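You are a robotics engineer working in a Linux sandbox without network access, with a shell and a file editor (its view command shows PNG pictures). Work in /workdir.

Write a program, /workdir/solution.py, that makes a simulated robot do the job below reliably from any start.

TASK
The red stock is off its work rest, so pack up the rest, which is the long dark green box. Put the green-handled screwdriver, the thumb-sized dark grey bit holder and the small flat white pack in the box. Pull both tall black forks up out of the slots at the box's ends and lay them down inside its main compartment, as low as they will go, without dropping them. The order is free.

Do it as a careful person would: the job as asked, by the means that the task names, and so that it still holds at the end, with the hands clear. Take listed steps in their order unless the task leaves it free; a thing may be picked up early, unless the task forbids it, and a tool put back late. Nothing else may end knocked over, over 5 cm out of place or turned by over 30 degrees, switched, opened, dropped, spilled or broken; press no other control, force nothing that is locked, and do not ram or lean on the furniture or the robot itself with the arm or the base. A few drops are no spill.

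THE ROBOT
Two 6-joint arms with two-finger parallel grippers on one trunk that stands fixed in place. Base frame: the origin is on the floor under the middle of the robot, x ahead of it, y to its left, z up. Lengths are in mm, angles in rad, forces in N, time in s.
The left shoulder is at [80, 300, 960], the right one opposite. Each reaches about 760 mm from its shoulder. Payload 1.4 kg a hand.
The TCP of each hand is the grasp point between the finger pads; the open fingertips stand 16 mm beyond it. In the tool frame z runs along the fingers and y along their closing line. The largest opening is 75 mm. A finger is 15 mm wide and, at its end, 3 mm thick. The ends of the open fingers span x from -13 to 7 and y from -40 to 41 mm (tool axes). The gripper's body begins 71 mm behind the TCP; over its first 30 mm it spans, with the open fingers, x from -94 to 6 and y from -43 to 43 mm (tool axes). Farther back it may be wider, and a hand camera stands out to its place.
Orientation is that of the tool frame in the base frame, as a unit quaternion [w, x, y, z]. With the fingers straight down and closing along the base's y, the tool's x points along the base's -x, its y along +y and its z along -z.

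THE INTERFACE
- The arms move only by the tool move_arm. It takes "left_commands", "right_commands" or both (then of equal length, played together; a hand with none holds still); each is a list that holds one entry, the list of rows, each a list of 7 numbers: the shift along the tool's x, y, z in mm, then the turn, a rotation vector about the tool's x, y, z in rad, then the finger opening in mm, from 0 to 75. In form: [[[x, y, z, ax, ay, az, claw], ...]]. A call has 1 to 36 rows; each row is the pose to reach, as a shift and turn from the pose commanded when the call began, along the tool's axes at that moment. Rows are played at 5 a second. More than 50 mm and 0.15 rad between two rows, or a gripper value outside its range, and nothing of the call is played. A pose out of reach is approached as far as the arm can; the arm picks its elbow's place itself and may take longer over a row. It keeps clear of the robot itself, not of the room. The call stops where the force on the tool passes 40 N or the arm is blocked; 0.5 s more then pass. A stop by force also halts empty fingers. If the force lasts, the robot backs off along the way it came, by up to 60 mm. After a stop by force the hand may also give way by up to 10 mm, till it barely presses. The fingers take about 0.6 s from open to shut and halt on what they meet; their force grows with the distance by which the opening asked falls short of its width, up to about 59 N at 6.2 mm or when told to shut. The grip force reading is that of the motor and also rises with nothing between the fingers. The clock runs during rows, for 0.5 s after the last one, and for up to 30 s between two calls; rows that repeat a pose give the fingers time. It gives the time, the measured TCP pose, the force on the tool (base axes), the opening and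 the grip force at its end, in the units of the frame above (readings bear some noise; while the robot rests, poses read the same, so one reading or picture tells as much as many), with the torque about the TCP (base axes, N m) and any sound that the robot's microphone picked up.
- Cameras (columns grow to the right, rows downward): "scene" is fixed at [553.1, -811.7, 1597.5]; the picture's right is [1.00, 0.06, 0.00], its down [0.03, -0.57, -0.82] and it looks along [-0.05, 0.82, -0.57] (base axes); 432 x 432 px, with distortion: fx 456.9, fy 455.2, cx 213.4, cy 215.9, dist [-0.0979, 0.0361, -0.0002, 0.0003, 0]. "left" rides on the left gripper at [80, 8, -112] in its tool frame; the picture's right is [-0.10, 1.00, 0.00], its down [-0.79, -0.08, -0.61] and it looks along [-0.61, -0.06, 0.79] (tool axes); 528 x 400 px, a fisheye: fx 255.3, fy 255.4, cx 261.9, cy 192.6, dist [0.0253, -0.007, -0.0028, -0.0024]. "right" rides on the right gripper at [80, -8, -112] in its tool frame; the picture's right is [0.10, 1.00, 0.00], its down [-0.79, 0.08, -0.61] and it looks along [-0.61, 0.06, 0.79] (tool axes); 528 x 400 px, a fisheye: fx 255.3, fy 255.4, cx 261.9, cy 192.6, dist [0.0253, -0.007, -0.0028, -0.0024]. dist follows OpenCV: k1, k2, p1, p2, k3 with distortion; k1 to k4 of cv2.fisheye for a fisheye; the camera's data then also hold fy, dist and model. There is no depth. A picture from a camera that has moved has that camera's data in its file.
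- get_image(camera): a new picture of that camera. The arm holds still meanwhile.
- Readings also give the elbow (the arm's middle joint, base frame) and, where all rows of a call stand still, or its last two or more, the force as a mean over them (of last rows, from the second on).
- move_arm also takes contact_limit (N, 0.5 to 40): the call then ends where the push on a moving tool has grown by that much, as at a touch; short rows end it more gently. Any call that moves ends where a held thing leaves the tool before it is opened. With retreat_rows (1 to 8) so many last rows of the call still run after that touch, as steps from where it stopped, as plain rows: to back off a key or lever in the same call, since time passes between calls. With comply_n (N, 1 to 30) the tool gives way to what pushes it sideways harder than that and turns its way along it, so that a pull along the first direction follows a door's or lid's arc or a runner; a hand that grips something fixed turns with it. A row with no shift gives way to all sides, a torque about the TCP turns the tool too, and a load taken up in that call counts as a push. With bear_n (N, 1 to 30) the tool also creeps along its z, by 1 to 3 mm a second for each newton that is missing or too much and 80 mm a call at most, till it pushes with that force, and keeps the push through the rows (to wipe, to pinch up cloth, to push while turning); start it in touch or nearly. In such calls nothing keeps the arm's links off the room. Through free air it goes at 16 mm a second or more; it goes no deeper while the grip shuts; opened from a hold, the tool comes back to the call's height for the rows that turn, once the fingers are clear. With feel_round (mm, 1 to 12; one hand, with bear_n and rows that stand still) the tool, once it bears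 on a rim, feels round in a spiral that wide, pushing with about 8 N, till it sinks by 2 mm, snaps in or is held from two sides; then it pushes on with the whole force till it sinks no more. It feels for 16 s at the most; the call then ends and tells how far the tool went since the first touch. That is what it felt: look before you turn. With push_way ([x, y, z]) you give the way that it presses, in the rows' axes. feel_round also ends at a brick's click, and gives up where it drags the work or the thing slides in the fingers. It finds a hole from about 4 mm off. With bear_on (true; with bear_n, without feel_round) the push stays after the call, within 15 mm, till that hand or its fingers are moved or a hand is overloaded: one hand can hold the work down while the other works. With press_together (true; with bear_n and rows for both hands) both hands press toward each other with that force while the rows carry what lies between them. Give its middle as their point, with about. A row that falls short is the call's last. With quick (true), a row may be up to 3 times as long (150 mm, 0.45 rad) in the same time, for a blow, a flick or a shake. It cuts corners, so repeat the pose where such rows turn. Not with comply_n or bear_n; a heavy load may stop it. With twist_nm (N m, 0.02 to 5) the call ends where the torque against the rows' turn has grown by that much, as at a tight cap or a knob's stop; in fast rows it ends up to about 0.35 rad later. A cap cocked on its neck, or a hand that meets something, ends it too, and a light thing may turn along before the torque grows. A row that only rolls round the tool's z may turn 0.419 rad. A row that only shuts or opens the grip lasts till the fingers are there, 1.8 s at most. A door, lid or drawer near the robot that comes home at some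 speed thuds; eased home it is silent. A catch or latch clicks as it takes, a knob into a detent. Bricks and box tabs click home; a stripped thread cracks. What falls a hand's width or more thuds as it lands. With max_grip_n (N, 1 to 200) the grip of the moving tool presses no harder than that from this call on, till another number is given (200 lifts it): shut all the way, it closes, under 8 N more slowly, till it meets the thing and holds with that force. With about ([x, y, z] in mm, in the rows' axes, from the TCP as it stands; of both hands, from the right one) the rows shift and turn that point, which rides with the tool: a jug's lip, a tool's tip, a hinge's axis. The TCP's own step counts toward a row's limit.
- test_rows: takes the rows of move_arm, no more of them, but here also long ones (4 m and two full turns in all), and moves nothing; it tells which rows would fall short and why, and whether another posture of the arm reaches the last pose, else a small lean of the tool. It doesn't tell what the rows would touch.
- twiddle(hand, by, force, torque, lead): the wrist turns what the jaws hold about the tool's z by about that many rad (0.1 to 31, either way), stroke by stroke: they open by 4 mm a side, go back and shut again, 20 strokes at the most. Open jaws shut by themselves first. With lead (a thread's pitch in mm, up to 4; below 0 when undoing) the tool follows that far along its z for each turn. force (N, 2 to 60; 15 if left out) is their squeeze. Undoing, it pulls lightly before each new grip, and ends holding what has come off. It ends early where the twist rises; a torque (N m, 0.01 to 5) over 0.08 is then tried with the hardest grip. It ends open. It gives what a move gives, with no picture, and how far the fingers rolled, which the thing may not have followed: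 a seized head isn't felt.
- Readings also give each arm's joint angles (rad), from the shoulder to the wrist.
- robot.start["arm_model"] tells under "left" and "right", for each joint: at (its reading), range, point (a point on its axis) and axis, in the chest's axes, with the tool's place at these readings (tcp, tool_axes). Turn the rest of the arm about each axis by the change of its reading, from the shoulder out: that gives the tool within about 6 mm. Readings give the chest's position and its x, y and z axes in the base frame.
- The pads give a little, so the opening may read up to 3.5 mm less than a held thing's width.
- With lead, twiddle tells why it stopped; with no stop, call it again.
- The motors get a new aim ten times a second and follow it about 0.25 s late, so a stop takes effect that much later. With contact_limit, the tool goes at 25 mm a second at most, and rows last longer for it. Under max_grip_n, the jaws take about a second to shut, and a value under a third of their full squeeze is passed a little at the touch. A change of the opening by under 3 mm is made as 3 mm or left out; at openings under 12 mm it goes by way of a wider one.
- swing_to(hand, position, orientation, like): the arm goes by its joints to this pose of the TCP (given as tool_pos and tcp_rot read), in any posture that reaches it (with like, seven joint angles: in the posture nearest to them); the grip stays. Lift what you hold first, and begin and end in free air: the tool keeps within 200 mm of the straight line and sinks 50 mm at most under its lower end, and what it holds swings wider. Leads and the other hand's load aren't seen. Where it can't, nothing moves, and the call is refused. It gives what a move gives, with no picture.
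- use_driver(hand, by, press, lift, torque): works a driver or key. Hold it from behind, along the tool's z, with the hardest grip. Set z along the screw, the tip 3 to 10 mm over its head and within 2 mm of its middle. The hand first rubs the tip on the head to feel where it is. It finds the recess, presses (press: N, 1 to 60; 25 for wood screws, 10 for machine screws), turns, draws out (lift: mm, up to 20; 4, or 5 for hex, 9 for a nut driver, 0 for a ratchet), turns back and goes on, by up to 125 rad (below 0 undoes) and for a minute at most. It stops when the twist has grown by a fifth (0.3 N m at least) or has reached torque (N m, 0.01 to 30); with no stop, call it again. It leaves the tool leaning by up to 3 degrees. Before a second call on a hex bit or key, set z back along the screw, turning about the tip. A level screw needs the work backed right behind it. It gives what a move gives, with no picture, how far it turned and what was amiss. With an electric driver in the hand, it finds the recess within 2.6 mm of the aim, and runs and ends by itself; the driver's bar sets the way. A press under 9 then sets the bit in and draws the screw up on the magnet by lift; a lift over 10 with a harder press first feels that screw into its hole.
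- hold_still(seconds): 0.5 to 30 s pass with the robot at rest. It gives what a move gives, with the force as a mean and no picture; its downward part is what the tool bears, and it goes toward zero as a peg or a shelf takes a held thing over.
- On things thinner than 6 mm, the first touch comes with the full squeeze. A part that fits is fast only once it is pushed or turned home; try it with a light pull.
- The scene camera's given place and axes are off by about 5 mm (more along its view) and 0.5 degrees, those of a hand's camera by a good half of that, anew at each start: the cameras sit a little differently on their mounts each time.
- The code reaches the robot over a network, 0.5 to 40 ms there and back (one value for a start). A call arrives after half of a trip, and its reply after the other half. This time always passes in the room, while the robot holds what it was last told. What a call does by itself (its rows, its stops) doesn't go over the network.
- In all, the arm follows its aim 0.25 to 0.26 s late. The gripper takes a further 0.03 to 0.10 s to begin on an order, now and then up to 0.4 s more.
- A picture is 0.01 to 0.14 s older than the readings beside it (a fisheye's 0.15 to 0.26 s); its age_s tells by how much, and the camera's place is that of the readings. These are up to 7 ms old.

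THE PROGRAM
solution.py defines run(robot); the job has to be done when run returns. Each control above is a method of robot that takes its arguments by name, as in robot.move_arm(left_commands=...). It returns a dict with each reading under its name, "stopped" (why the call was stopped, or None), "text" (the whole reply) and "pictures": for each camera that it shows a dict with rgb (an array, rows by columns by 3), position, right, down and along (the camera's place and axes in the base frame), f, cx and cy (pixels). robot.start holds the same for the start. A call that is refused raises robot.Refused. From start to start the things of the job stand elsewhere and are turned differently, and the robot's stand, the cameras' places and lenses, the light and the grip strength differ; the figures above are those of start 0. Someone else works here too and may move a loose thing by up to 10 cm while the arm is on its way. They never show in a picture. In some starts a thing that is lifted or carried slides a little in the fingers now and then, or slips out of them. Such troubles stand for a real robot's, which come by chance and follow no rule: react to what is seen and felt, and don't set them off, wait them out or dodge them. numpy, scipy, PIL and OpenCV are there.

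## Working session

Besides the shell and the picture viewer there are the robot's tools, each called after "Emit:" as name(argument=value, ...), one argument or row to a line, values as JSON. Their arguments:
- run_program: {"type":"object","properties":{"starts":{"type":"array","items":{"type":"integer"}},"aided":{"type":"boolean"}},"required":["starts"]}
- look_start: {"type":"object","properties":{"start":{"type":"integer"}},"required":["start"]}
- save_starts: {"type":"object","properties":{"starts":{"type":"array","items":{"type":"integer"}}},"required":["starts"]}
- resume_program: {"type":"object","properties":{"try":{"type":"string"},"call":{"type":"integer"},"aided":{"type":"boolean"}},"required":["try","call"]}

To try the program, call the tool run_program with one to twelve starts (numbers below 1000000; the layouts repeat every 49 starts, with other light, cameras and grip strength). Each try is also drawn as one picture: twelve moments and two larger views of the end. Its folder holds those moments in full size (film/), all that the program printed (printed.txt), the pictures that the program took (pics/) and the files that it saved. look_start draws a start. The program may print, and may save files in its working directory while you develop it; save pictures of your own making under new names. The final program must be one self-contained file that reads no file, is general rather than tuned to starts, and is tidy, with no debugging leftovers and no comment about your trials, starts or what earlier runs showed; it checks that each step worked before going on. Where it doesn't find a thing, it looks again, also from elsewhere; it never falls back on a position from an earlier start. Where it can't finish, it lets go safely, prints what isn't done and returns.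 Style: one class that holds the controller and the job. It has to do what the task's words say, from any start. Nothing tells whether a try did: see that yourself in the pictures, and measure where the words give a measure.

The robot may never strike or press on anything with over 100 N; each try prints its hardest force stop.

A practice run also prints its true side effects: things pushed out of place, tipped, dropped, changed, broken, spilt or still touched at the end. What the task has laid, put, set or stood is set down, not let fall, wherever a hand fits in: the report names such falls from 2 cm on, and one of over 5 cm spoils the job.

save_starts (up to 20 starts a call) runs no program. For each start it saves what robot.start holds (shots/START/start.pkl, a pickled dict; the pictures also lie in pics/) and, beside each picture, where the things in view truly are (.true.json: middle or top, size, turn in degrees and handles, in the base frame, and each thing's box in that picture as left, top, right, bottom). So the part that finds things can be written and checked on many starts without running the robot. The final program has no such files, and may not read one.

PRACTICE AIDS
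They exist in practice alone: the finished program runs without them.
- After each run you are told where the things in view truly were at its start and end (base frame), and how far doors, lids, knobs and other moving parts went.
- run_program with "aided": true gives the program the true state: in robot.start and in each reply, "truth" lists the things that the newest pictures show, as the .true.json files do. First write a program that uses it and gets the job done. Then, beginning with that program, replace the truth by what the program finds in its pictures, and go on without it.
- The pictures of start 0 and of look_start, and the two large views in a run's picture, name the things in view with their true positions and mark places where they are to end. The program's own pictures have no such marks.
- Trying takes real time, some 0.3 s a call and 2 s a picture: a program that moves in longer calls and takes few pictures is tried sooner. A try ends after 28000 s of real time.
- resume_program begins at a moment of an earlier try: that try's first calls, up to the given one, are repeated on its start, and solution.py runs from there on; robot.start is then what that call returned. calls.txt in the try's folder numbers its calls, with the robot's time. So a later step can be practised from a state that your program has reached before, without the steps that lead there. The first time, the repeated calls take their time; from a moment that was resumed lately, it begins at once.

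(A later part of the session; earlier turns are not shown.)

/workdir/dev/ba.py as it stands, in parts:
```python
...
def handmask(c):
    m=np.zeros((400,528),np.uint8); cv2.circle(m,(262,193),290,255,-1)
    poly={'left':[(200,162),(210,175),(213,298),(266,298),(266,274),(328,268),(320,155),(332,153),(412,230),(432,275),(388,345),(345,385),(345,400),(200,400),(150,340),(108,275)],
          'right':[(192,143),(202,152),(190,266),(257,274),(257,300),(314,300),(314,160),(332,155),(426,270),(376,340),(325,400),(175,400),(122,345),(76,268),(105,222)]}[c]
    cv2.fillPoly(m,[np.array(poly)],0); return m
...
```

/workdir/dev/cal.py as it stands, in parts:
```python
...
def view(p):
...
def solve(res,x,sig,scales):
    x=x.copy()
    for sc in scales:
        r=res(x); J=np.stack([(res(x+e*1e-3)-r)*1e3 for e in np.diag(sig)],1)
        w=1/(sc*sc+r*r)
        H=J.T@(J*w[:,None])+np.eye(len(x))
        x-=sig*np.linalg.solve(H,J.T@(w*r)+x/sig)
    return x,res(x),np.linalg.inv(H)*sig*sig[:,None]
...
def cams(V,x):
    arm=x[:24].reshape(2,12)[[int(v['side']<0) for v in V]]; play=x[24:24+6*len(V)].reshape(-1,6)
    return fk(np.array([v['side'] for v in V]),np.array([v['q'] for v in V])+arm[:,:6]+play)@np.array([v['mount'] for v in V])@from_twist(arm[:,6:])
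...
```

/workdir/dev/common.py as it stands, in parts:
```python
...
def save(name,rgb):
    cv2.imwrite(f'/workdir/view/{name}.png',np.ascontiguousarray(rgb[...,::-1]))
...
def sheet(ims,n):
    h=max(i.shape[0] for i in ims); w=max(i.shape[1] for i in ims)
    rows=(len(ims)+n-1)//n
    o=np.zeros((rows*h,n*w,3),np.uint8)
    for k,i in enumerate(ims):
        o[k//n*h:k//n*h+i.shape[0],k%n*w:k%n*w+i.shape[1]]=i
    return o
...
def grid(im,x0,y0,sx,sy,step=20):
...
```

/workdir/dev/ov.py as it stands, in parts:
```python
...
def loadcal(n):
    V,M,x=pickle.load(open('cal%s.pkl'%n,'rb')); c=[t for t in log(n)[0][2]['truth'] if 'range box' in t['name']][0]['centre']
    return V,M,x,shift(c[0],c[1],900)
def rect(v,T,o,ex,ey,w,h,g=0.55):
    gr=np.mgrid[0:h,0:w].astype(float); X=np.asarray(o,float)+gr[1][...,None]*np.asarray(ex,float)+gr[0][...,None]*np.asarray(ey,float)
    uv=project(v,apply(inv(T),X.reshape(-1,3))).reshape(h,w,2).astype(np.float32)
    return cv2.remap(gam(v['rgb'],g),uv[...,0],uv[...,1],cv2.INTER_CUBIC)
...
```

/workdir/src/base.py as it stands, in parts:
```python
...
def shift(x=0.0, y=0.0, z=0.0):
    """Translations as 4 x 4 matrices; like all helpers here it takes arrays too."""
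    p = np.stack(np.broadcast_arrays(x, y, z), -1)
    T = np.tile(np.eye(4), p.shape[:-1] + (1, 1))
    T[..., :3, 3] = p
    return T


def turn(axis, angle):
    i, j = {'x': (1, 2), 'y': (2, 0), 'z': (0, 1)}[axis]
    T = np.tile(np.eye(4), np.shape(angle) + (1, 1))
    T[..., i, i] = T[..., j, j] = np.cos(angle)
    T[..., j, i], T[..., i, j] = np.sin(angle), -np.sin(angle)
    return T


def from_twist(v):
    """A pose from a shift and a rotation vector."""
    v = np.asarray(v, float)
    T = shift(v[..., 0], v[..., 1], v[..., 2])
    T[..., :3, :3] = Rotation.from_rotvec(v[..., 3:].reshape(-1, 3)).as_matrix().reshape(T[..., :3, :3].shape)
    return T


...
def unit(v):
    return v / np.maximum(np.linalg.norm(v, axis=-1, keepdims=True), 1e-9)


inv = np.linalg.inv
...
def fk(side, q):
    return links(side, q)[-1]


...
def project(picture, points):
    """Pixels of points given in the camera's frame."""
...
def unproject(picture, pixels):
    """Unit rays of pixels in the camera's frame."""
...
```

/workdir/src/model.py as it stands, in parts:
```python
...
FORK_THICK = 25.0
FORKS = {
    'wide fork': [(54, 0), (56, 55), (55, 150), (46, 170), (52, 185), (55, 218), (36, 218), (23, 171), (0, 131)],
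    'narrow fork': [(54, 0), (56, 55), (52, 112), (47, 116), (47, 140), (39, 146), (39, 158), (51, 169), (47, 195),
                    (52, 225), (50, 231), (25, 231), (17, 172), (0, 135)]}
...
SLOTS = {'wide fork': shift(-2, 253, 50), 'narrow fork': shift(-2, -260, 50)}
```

```bash
cd /workdir/src; cat > edges.py <<'E'


def prism(outline, low, high, step=8.0, dark=True):
    """Samples of the edges of an upright prism over a counter-clockwise outline.

    Each holds a point, the edge's direction and the normals of its two faces (turned inward on a pale thing)."""
    corners, up = np.c_[outline, np.zeros(len(outline))], np.array([0, 0, 1.0])
    sides = np.roll(corners, -1, 0) - corners
    normals = unit(np.cross(sides, up))
    samples = []
    for i, (corner, side, normal) in enumerate(zip(corners, sides, normals)):
        for start, span, face in ((corner + low * up, side, -up), (corner + high * up, side, up),
                                  (corner + low * up, (high - low) * up, normals[i - 1])):
            count = int(np.linalg.norm(span) / step + 0.7)
            samples += [(start + span * (k + 0.5) / count, unit(span), normal, face) for k in range(count)]
    return np.array(samples) * np.array([1, 1, 1, 1] if dark else [1, 1, -1, -1])[:, None]


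def moved(T, edges):
    return edges @ T[:3, :3].T + np.outer([1, 0, 0, 0], T[:3, 3])


def oblong(half_x, half_y, radius, steps=5):
    a = np.linspace(0, np.pi / 2, steps)
    quarter = np.c_[half_x - radius + radius * np.cos(a), half_y - radius + radius * np.sin(a)]
    return np.r_[quarter, quarter[::-1] * [-1, 1], -quarter, quarter[::-1] * [1, -1]]


def fork_outline(name):
    half = np.array(FORKS[name], float)
    return np.r_[half, half[-2::-1] * [-1, 1]]


def fork_edges(name):
    return moved(turn('x', np.pi / 2), prism(fork_outline(name), -FORK_THICK / 2, FORK_THICK / 2))


def sample(image, pixels):
    """Values at pixels of any shape, 0 outside the picture."""
    flat = np.resize(pixels.astype(np.float32), (pixels[..., 0].size // 1000 + 1, 1000, 2))
    values = cv2.remap(image, flat, None, cv2.INTER_LINEAR).reshape((-1,) + image.shape[2:])
    return values[:pixels[..., 0].size].reshape(pixels.shape[:-1] + image.shape[2:])


def silhouette(view, T, edges):
    """Pixels of the edges, their outward directions and which of them outline the thing, at poses in the camera's frame."""
    point, way, a, b = (edges[:, k] @ np.swapaxes(T[..., :3, :3], -1, -2) for k in range(4))
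    point = point + T[..., None, :3, 3]
    out = unit(np.cross(point, way))
    out *= np.sign((out * (a + b)).sum(-1, keepdims=True))
    pixels = project(view, point)
    seen = ((a * point).sum(-1) * (b * point).sum(-1) < 0) & (point[..., 2] > 20) & (sample(view['mask'], pixels) > 0)
    return pixels, unit(project(view, point + out) - pixels), seen


def find_edges(view, T, edges, reach):
    """The edges that show within `reach` pixels of where they are expected, and the rays on which they do."""
    pixels, out, seen = silhouette(view, T, edges)
    pixels, out, edges = pixels[seen], out[seen], edges[seen]
    steps = np.arange(-reach, reach + 0.1, 0.5)
    rise = (sample(view['slope'], pixels[:, None] + steps[:, None] * out[:, None]) * out[:, None]).sum(-1)
    best = (rise * (1 - 0.5 * (steps / reach) ** 2)).argmax(1).clip(1, len(steps) - 2)
    a, b, c = np.take_along_axis(rise, best[:, None] + [-1, 0, 1], 1).T
    found = (b > 4) & (b >= a) & (b >= c)
    offset = steps[best] + 0.25 * (a - c) / np.minimum(a - 2 * b + c, -1e-6)
    return edges[found], unproject(view, (pixels + offset[:, None] * out)[found])


def edge_miss(T, edges, rays):
    """Angles by which rays miss their edges, each at its own pose in the camera's frame."""
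    point, way = ((T[..., :3, :3] @ edges[:, k, :, None])[..., 0] for k in range(2))
    return (unit(np.cross(point + T[..., :3, 3], way)) * rays).sum(-1)


def least_squares(residuals, x, spread, scales):
    """Robust Gauss-Newton steps; `spread` is how far each parameter is likely to be from zero."""
    for scale in scales:
        r = residuals(x)
        J = np.stack([(residuals(x + step / 1000) - r) * 1000 for step in np.diag(spread)], 1)
        weighted = J.T / (scale ** 2 + r ** 2)
        x = x - spread * np.linalg.solve(weighted @ J + np.eye(len(x)), weighted @ r + x / spread)
    return x
E
cd ../dev; cat > mfit.py <<'E'
from ov import *
exec(open('../src/edges.py').read())
def prep(v):
    g=cv2.GaussianBlur(255*(v['rgb'].mean(2).astype(np.float32)/255)**0.6,(0,0),0.7)
    v['slope']=np.dstack([cv2.Sobel(g,-1,1,0),cv2.Sobel(g,-1,0,1)])/8
    v['mask']=cv2.erode(handmask(v['cam']),np.ones((9,9)),borderValue=0)
def model(m):
    hx,hy,r,zt,zl,lx,ls,ly0,ly1,lz0,lz1,oy=m
    rim=moved(shift(0,oy),prism(oblong(hx,hy,r),zl,zt,STEP))
    lab=moved(shift(lx,0,55)@turn('y',-ls)@turn('y',-np.pi/2),prism([(lz0,ly0),(lz1,ly0),(lz1,ly1),(lz0,ly1)],0,.1,STEP/2,False))
    lab=lab[lab[:,3,0]>0]
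    F=np.concatenate([moved(SLOTS[n],fork_edges(n)) for n in FORKS]); return np.concatenate([rim,lab,F[F[:,0,2]>120]]),len(rim),len(lab)
STEP=12
def cams2(V,x):
    side=np.array([v['side'] for v in V]); q=np.array([v['q'] for v in V])
    arm=x[:24].reshape(2,12)[(side<0).astype(int)]; play=x[28:28+6*len(V)].reshape(-1,6)
    W=fk(side,q)@shift(-30,0,-100); reach=np.hypot(W[:,0,3]-60,W[:,1,3]-300*side)
    return fk(side,q+arm[:,:6]+play+np.outer((reach-400)/100*x[27],[0,1,0,0,0,0]))@np.array([v['mount'] for v in V])@from_twist(arm[:,6:])
if __name__=='__main__':
    V,M,x,B=loadcal('9:5'); T=inv(B)@cams(V,x); o=[]
    c,s=np.cos(.245),np.sin(.245)
    for i in (3,13,8,14):
        o.append(grid(rect(V[i],T[i],[-125-70*s,-200,55+70*c],[0,.25,0],[.25*s,0,-.25*c],1600,500),-200,70,.25,-.25))
    save('a',sheet(o,1))
E
python3 mfit.py
```

```text
(no output)
```

View /workdir/view/a.png

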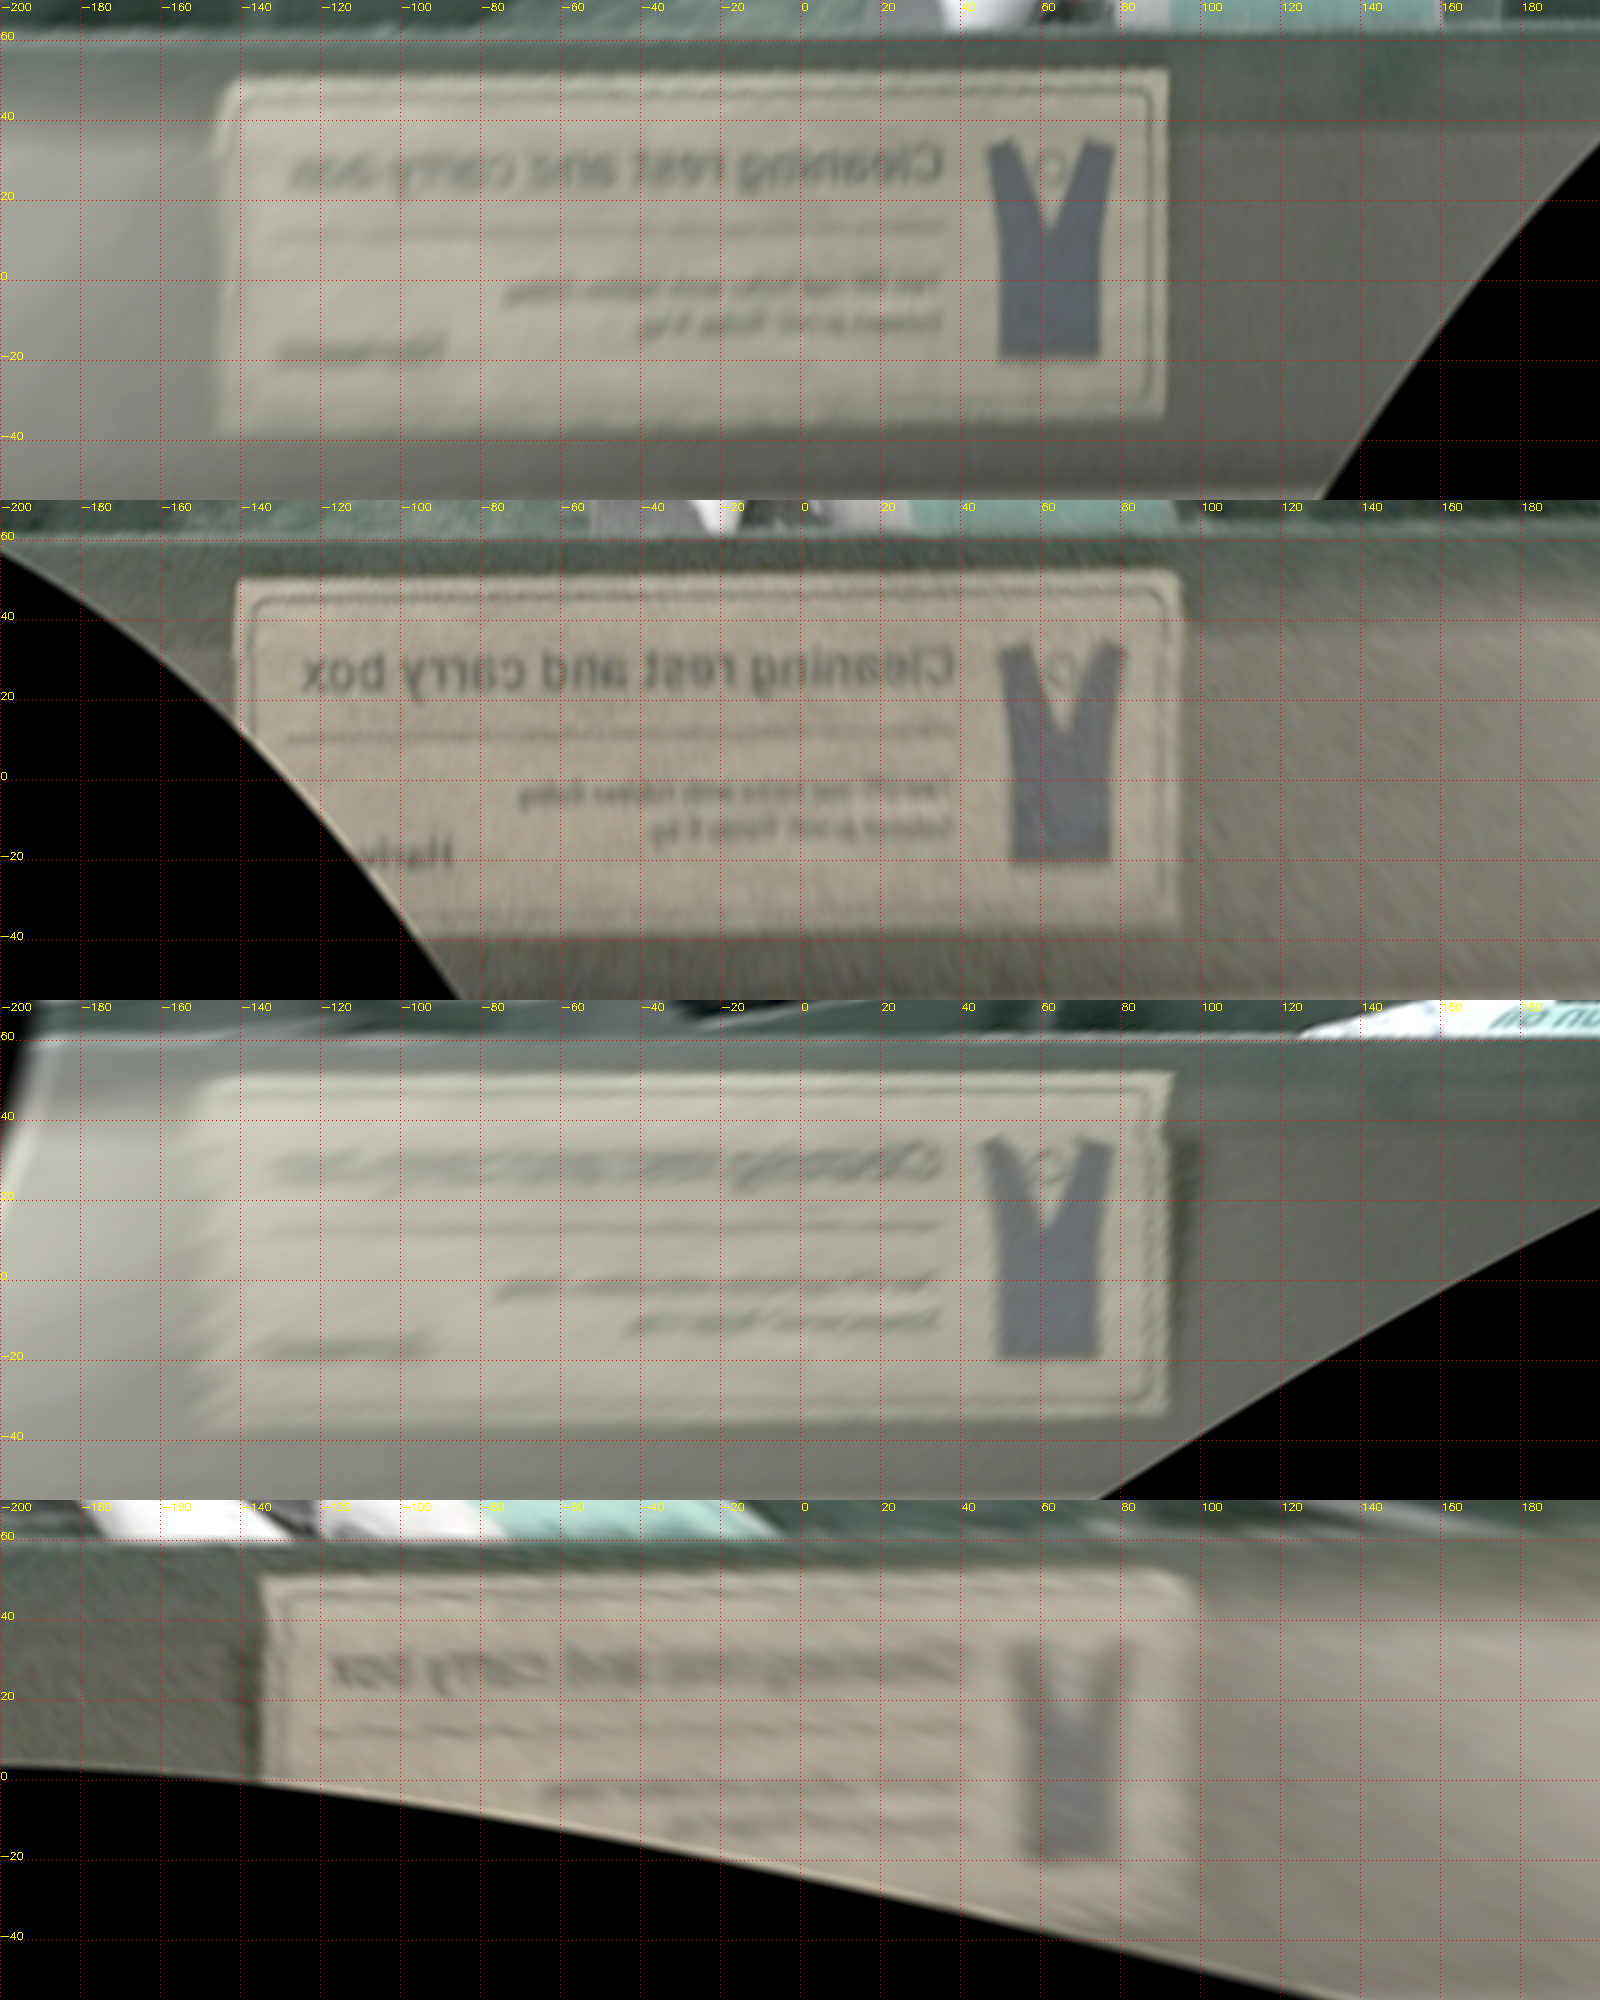

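```bash
cd /workdir && ls -la . src dev view | head -120
```

```text
.:
total 64
drwxr-xr-x  9 agent agent  4096 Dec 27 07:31 .
drwxr-xr-x 22 root  root   4096 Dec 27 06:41 ..
drwxr-xr-x  2 agent agent  4096 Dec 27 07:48 dev
drwxr-xr-x  2 agent agent  4096 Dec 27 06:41 pics
drwxr-xr-x 10 agent agent  4096 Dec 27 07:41 runs
drwxr-xr-x 56 agent agent  4096 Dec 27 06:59 shots
-rw-r--r--  1 agent agent 20703 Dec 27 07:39 solution.py
drwxr-xr-x  2 agent agent  4096 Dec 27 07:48 src
drwxr-xr-x  3 agent agent  4096 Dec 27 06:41 start0
drwxr-xr-x  2 agent agent  4096 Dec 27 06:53 view

dev:
total 198888
drwxr-xr-x 2 agent agent     4096 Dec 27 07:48 .
drwxr-xr-x 9 agent agent     4096 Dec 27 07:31 ..
-rw-r--r-- 1 agent agent     2439 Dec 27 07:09 al.py
-rw-r--r-- 1 agent agent 16004514 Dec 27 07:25 al6.pkl
-rw-r--r-- 1 agent agent     5075 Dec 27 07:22 ba.py
-rw-r--r-- 1 agent agent 16333480 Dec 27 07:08 ba6.pkl
-rw-r--r-- 1 agent agent 34620835 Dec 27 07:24 ba8.pkl
-rw-r--r-- 1 agent agent     2751 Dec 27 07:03 basic.py
-rw-r--r-- 1 agent agent     3728 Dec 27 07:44 cal.py
-rw-r--r-- 1 agent agent 37600905 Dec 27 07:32 cal6.pkl
-rw-r--r-- 1 agent agent 34870467 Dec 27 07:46 cal9:11.pkl
-rw-r--r-- 1 agent agent 31400548 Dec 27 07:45 cal9:14.pkl
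-rw-r--r-- 1 agent agent 32637871 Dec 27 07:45 cal9:5.pkl
-rw-r--r-- 1 agent agent    14288 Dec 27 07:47 cloud9:11.npy
-rw-r--r-- 1 agent agent    15104 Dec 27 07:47 cloud9:14.npy
-rw-r--r-- 1 agent agent    12992 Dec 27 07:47 cloud9:5.npy
-rw-r--r-- 1 agent agent     1938 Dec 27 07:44 common.py
-rw-r--r-- 1 agent agent     1800 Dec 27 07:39 debug.py
-rw-r--r-- 1 agent agent      706 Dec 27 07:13 dq.py
-rw-r--r-- 1 agent agent     1918 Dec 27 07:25 errfit.py
-rw-r--r-- 1 agent agent     1864 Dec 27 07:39 exp1.py
-rw-r--r-- 1 agent agent     1975 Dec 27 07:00 explore1.py
-rw-r--r-- 1 agent agent     1423 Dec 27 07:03 explore2.py
-rw-r--r-- 1 agent agent      786 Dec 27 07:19 explore3.py
-rw-r--r-- 1 agent agent     2229 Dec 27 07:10 fit2d.py
-rw-r--r-- 1 agent agent     2506 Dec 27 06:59 geo.py
-rw-r--r-- 1 agent agent     1852 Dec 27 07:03 kin.py
-rw-r--r-- 1 agent agent      584 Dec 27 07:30 lag.py
-rw-r--r-- 1 agent agent     1346 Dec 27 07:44 lag2.py
-rw-r--r-- 1 agent agent     1398 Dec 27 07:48 mfit.py
-rw-r--r-- 1 agent agent     1377 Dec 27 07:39 mock.py
-rw-r--r-- 1 agent agent     1588 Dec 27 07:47 ov.py
-rw-r--r-- 1 agent agent     4645 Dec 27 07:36 study.py
-rw-r--r-- 1 agent agent      738 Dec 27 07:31 t1.py
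-rw-r--r-- 1 agent agent      621 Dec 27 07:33 t2.py
-rw-r--r-- 1 agent agent      679 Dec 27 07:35 t3.py
-rw-r--r-- 1 agent agent      803 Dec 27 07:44 t4.py
-rw-r--r-- 1 agent agent      648 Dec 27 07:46 t5.py
-rw-r--r-- 1 agent agent     1799 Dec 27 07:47 tri.py

src:
total 36
drwxr-xr-x 2 agent agent 4096 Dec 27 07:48 .
drwxr-xr-x 9 agent agent 4096 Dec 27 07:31 ..
-rw-r--r-- 1 agent agent 5273 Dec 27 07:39 base.py
-rw-r--r-- 1 agent agent 8936 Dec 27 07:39 ctrl.py
-rw-r--r-- 1 agent agent 4041 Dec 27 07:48 edges.py
-rw-r--r-- 1 agent agent 2830 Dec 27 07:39 model.py

view:
total 16512
drwxr-xr-x 2 agent agent    4096 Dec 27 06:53 .
drwxr-xr-x 9 agent agent    4096 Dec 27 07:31 ..
-rw-r--r-- 1 agent agent 2046570 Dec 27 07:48 a.png
-rw-r--r-- 1 agent agent 1779848 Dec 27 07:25 b.png
-rw-r--r-- 1 agent agent 1455514 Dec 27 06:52 s0.png
-rw-r--r-- 1 agent agent 3525163 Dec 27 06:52 sheet0.png
-rw-r--r-- 1 agent agent 3603177 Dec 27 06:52 sheet12.png
-rw-r--r-- 1 agent agent 3623924 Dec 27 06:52 sheet24.png
-rw-r--r-- 1 agent agent  854777 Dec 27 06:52 sheet36.png
```

```bash
cd /workdir && cat src/base.py src/model.py
```

```text
import itertools

import cv2
import numpy as np
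from scipy import ndimage
from scipy.spatial.transform import Rotation

SIDE = {'left': 1, 'right': -1}
JOINTS = [0, 1, 3, 4, 5, 6]
RANGE = np.array([[-2.583, 3.019], [-1.536, 2.059], [0.035, 3.054],
                  [-1.536, 1.536], [0.035, 3.107], [-2.059, 2.059]])
UPPER, FORE, BEND = 264.0, np.hypot(245, 60), np.arctan2(60, 245)
DEG = np.pi / 180
BENCH = 900.0


def shift(x=0.0, y=0.0, z=0.0):
    """Translations as 4 x 4 matrices; like all helpers here it takes arrays too."""
    p = np.stack(np.broadcast_arrays(x, y, z), -1)
    T = np.tile(np.eye(4), p.shape[:-1] + (1, 1))
    T[..., :3, 3] = p
    return T


def turn(axis, angle):
    i, j = {'x': (1, 2), 'y': (2, 0), 'z': (0, 1)}[axis]
    T = np.tile(np.eye(4), np.shape(angle) + (1, 1))
    T[..., i, i] = T[..., j, j] = np.cos(angle)
    T[..., j, i], T[..., i, j] = np.sin(angle), -np.sin(angle)
    return T


def from_twist(v):
    """A pose from a shift and a rotation vector."""
    v = np.asarray(v, float)
    T = shift(v[..., 0], v[..., 1], v[..., 2])
    T[..., :3, :3] = Rotation.from_rotvec(v[..., 3:].reshape(-1, 3)).as_matrix().reshape(T[..., :3, :3].shape)
    return T


def to_twist(T):
    spin = Rotation.from_matrix(T[..., :3, :3].reshape(-1, 3, 3)).as_rotvec()
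    return np.concatenate([T[..., :3, 3], spin.reshape(T[..., :3, 3].shape)], -1)


def apply(T, points):
    return np.asarray(points) @ np.swapaxes(T[..., :3, :3], -1, -2) + T[..., None, :3, 3]


def unit(v):
    return v / np.maximum(np.linalg.norm(v, axis=-1, keepdims=True), 1e-9)


inv = np.linalg.inv
DOWN = turn('y', np.pi)


def links(side, q):
    """Frames of upper arm, forearm, wrist and tool for the six joint angles."""
    q = np.moveaxis(np.asarray(q, float), -1, 0)
    upper = shift(60, 300 * side, 960) @ turn('z', -side * q[0]) @ shift(20) @ turn('y', q[1])
    fore = upper @ shift(z=UPPER) @ turn('y', q[2] - np.pi / 2)
    wrist = fore @ shift(245, 0, 60) @ turn('y', q[3] - np.pi / 2)
    tool = wrist @ shift(z=-74) @ turn('x', side * (q[4] - np.pi / 2)) @ turn('z', side * q[5])
    return upper, fore, wrist, tool @ DOWN @ shift(44, 0, 166.3)


def fk(side, q):
    return links(side, q)[-1]


def ik(side, T):
    """Joint angles for tool poses; where the arm is too short, the elbow comes out overstretched."""
    W = shift(-60, -300 * side, -960) @ T @ shift(-44, 0, -166.3) @ DOWN
    yaw = np.arctan2(W[..., 1, 3], W[..., 0, 3])
    W = turn('z', -yaw) @ W
    swing = np.arcsin(np.clip(-W[..., 1, 2], -1, 1))
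    pitch = np.arctan2(W[..., 0, 2], W[..., 2, 2])
    roll = np.arctan2(W[..., 1, 0], W[..., 1, 1])
    r, z = W[..., 0, 3] - 20 + 74 * np.sin(pitch), W[..., 2, 3] + 74 * np.cos(pitch)
    c = (r * r + z * z - UPPER ** 2 - FORE ** 2) / (2 * UPPER * FORE)
    elbow = np.arccos(np.clip(c, -1, 1)) - np.sqrt(np.maximum(c - 1, 0))
    lean = np.arctan2(r, z) - np.arctan2(FORE * np.sin(elbow), UPPER + FORE * np.cos(elbow))
    nod = (pitch - lean - elbow - BEND + 2 * np.pi) % (2 * np.pi) - np.pi
    return np.stack([-side * yaw, lean, elbow + BEND, nod, np.pi / 2 + side * swing, side * roll], -1)


def project(picture, points):
    """Pixels of points given in the camera's frame."""
    k = picture['dist']
    x, y, z = np.moveaxis(points, -1, 0)
    if picture['model'] == 'fisheye':
        r = np.maximum(np.hypot(x, y), 1e-9)
        a = np.arctan2(r, z)
        gain = a * np.polyval([k[3], k[2], k[1], k[0], 1], a * a) / r
    else:
        z = np.maximum(z, 1e-3)
        gain = np.polyval([k[1], k[0], 1], np.minimum((x * x + y * y) / z ** 2, 2)) / z
    return np.stack([picture['f'] * gain * x + picture['cx'], picture['fy'] * gain * y + picture['cy']], -1)


def unproject(picture, pixels):
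    """Unit rays of pixels in the camera's frame."""
    k = picture['dist']
    xy = (np.asarray(pixels, float) - [picture['cx'], picture['cy']]) / [picture['f'], picture['fy']]
    d = a = np.maximum(np.linalg.norm(xy, axis=-1, keepdims=True), 1e-9)
    fisheye = picture['model'] == 'fisheye'
    for _ in range(8):
        a = d / np.polyval([k[3], k[2], k[1], k[0], 1] if fisheye else [k[1], k[0], 1], a * a)
    a = a if fisheye else np.arctan(a)
    return np.concatenate([xy / d * np.sin(a), np.cos(a)], -1)


def between(A, B, count):
    """Poses on the straight way from A to B, both included."""
    t = np.linspace(0, 1, count).reshape((-1,) + (1,) * (np.broadcast(A, B).ndim - 1))
    return A @ from_twist(t * to_twist(inv(A) @ B))


def search(score, low, high, size=240, rounds=14):
    """The parameters within bounds that score best, by differential evolution, and their score."""
    rng = np.random.default_rng(0)
    low, high = np.array(low, float), np.array(high, float)
    tried = rng.uniform(low, high, (4 * size, len(low)))
    scores = score(tried)
    for _ in range(rounds):
        keep = np.argsort(-scores)[:size // 8]
        tried, scores = tried[keep], scores[keep]
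        a, b, c = (tried[rng.integers(n, size=size)] for n in (len(keep) // 2, len(keep), len(keep)))
        new = np.clip(a + 0.8 * (b - c) + rng.normal(size=a.shape) * (high - low) / 100, low, high)
        tried, scores = np.r_[tried, new], np.r_[scores, score(new)]
    return tried[scores.argmax()], scores.max()


def along(corners, step=10.0, closed=True):
    """Points at even steps along a polygon or polyline."""
    c = np.asarray(corners, float)
    ends = zip(c, np.roll(c, -1, 0) if closed else c[1:])
    return np.concatenate([np.linspace(a, b, int(np.linalg.norm(b - a) / step) + 1, endpoint=False)
                           for a, b in ends] + [c[-1:]] * (not closed))


def rounded(x, y, half_x, half_y, radius):
    """Signed distance from a rectangle with round corners."""
    a, b = abs(x) - half_x + radius, abs(y) - half_y + radius
    return np.hypot(np.maximum(a, 0), np.maximum(b, 0)) + np.minimum(np.maximum(a, b), 0) - radius


def block_distance(T, half, points):
    d = abs((points - T[:3, 3]) @ T[:3, :3]) - half
    return np.linalg.norm(np.maximum(d, 0), axis=-1) + np.minimum(d.max(-1), 0)


# The hand in the tool frame. A finger's y is counted from its pad.
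FINGER = np.concatenate([
    along([(7, 0, 16), (-13, 0, 16), (-55, 0, -45), (-80, 0, -64), (7, 0, -66)], 14),
    along([(7, 3, 16), (-13, 3, 16), (-55, 12, -45), (-80, 12, -66), (-40, 20, -66), (7, 26, -66)], 10),
    along([(-13, 3, 16), (-30, 22, -66)], 12, False)])
PALM = np.concatenate([along([(7, 43, z), (-94, 43, z), (-94, -43, z), (7, -43, z)], 18) for z in (-71, -101)])
BALLS = [(3, x, 0, -112, 14) for x in range(0, 70, 16)] + [(3, 84, 0, -114, 24)]
BALLS += [(3, -44, 0, z, 33) for z in (-120, -145, -170)]
BALLS += [(2, 0, 0, 0, 46), (2, 0, 0, -45, 44), (2, 45, 0, -74, 40), (2, 75, 0, -74, 40)]
BALLS += [(1, x, 0, 60, 40) for x in range(20, 220, 40)] + [(0, 0, 0, z, 45) for z in range(60, 290, 50)]
BALLS = np.array(BALLS, float)

# The box about the middle of its base: x across, y along it.
FLOOR, LEDGE, RIM = 12.0, 98.0, 115.0


def box_height(x, y):
    inner = rounded(x, y, 98, 258, 22)
    height = np.interp(inner, [0, 18, 27, 27.1], [FLOOR, LEDGE, LEDGE, RIM])
    holder = (abs(x + 2) < 66) & ((y < -238) | (y > 233))
    ribs = (abs(abs(x + 2) - 61.5) < 4.5) & ((y < -224) | (y > 195))
    height = np.where(holder | ribs, np.maximum(height, 103), height)
    handles = (abs(x) < 62) & (abs(y) < 310)
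    return np.where(rounded(x, y, 133, 292, 50) < 0, height, RIM * handles)


# Half outlines of the forks: across, and up from the foot.
FORK_THICK = 25.0
FORKS = {
    'wide fork': [(54, 0), (56, 55), (55, 150), (46, 170), (52, 185), (55, 218), (36, 218), (23, 171), (0, 131)],
    'narrow fork': [(54, 0), (56, 55), (52, 112), (47, 116), (47, 140), (39, 146), (39, 158), (51, 169), (47, 195),
                    (52, 225), (50, 231), (25, 231), (17, 172), (0, 135)]}

CELL = 2.5
GRID = np.stack(np.meshgrid(np.arange(-200, 200, CELL), np.arange(-370, 370, CELL), indexing='ij'), -1)
PARKED = np.array([-25, -25, 85, 80, 90, 0]) * DEG
SLOTS = {'wide fork': shift(-2, 253, 50), 'narrow fork': shift(-2, -260, 50)}
```

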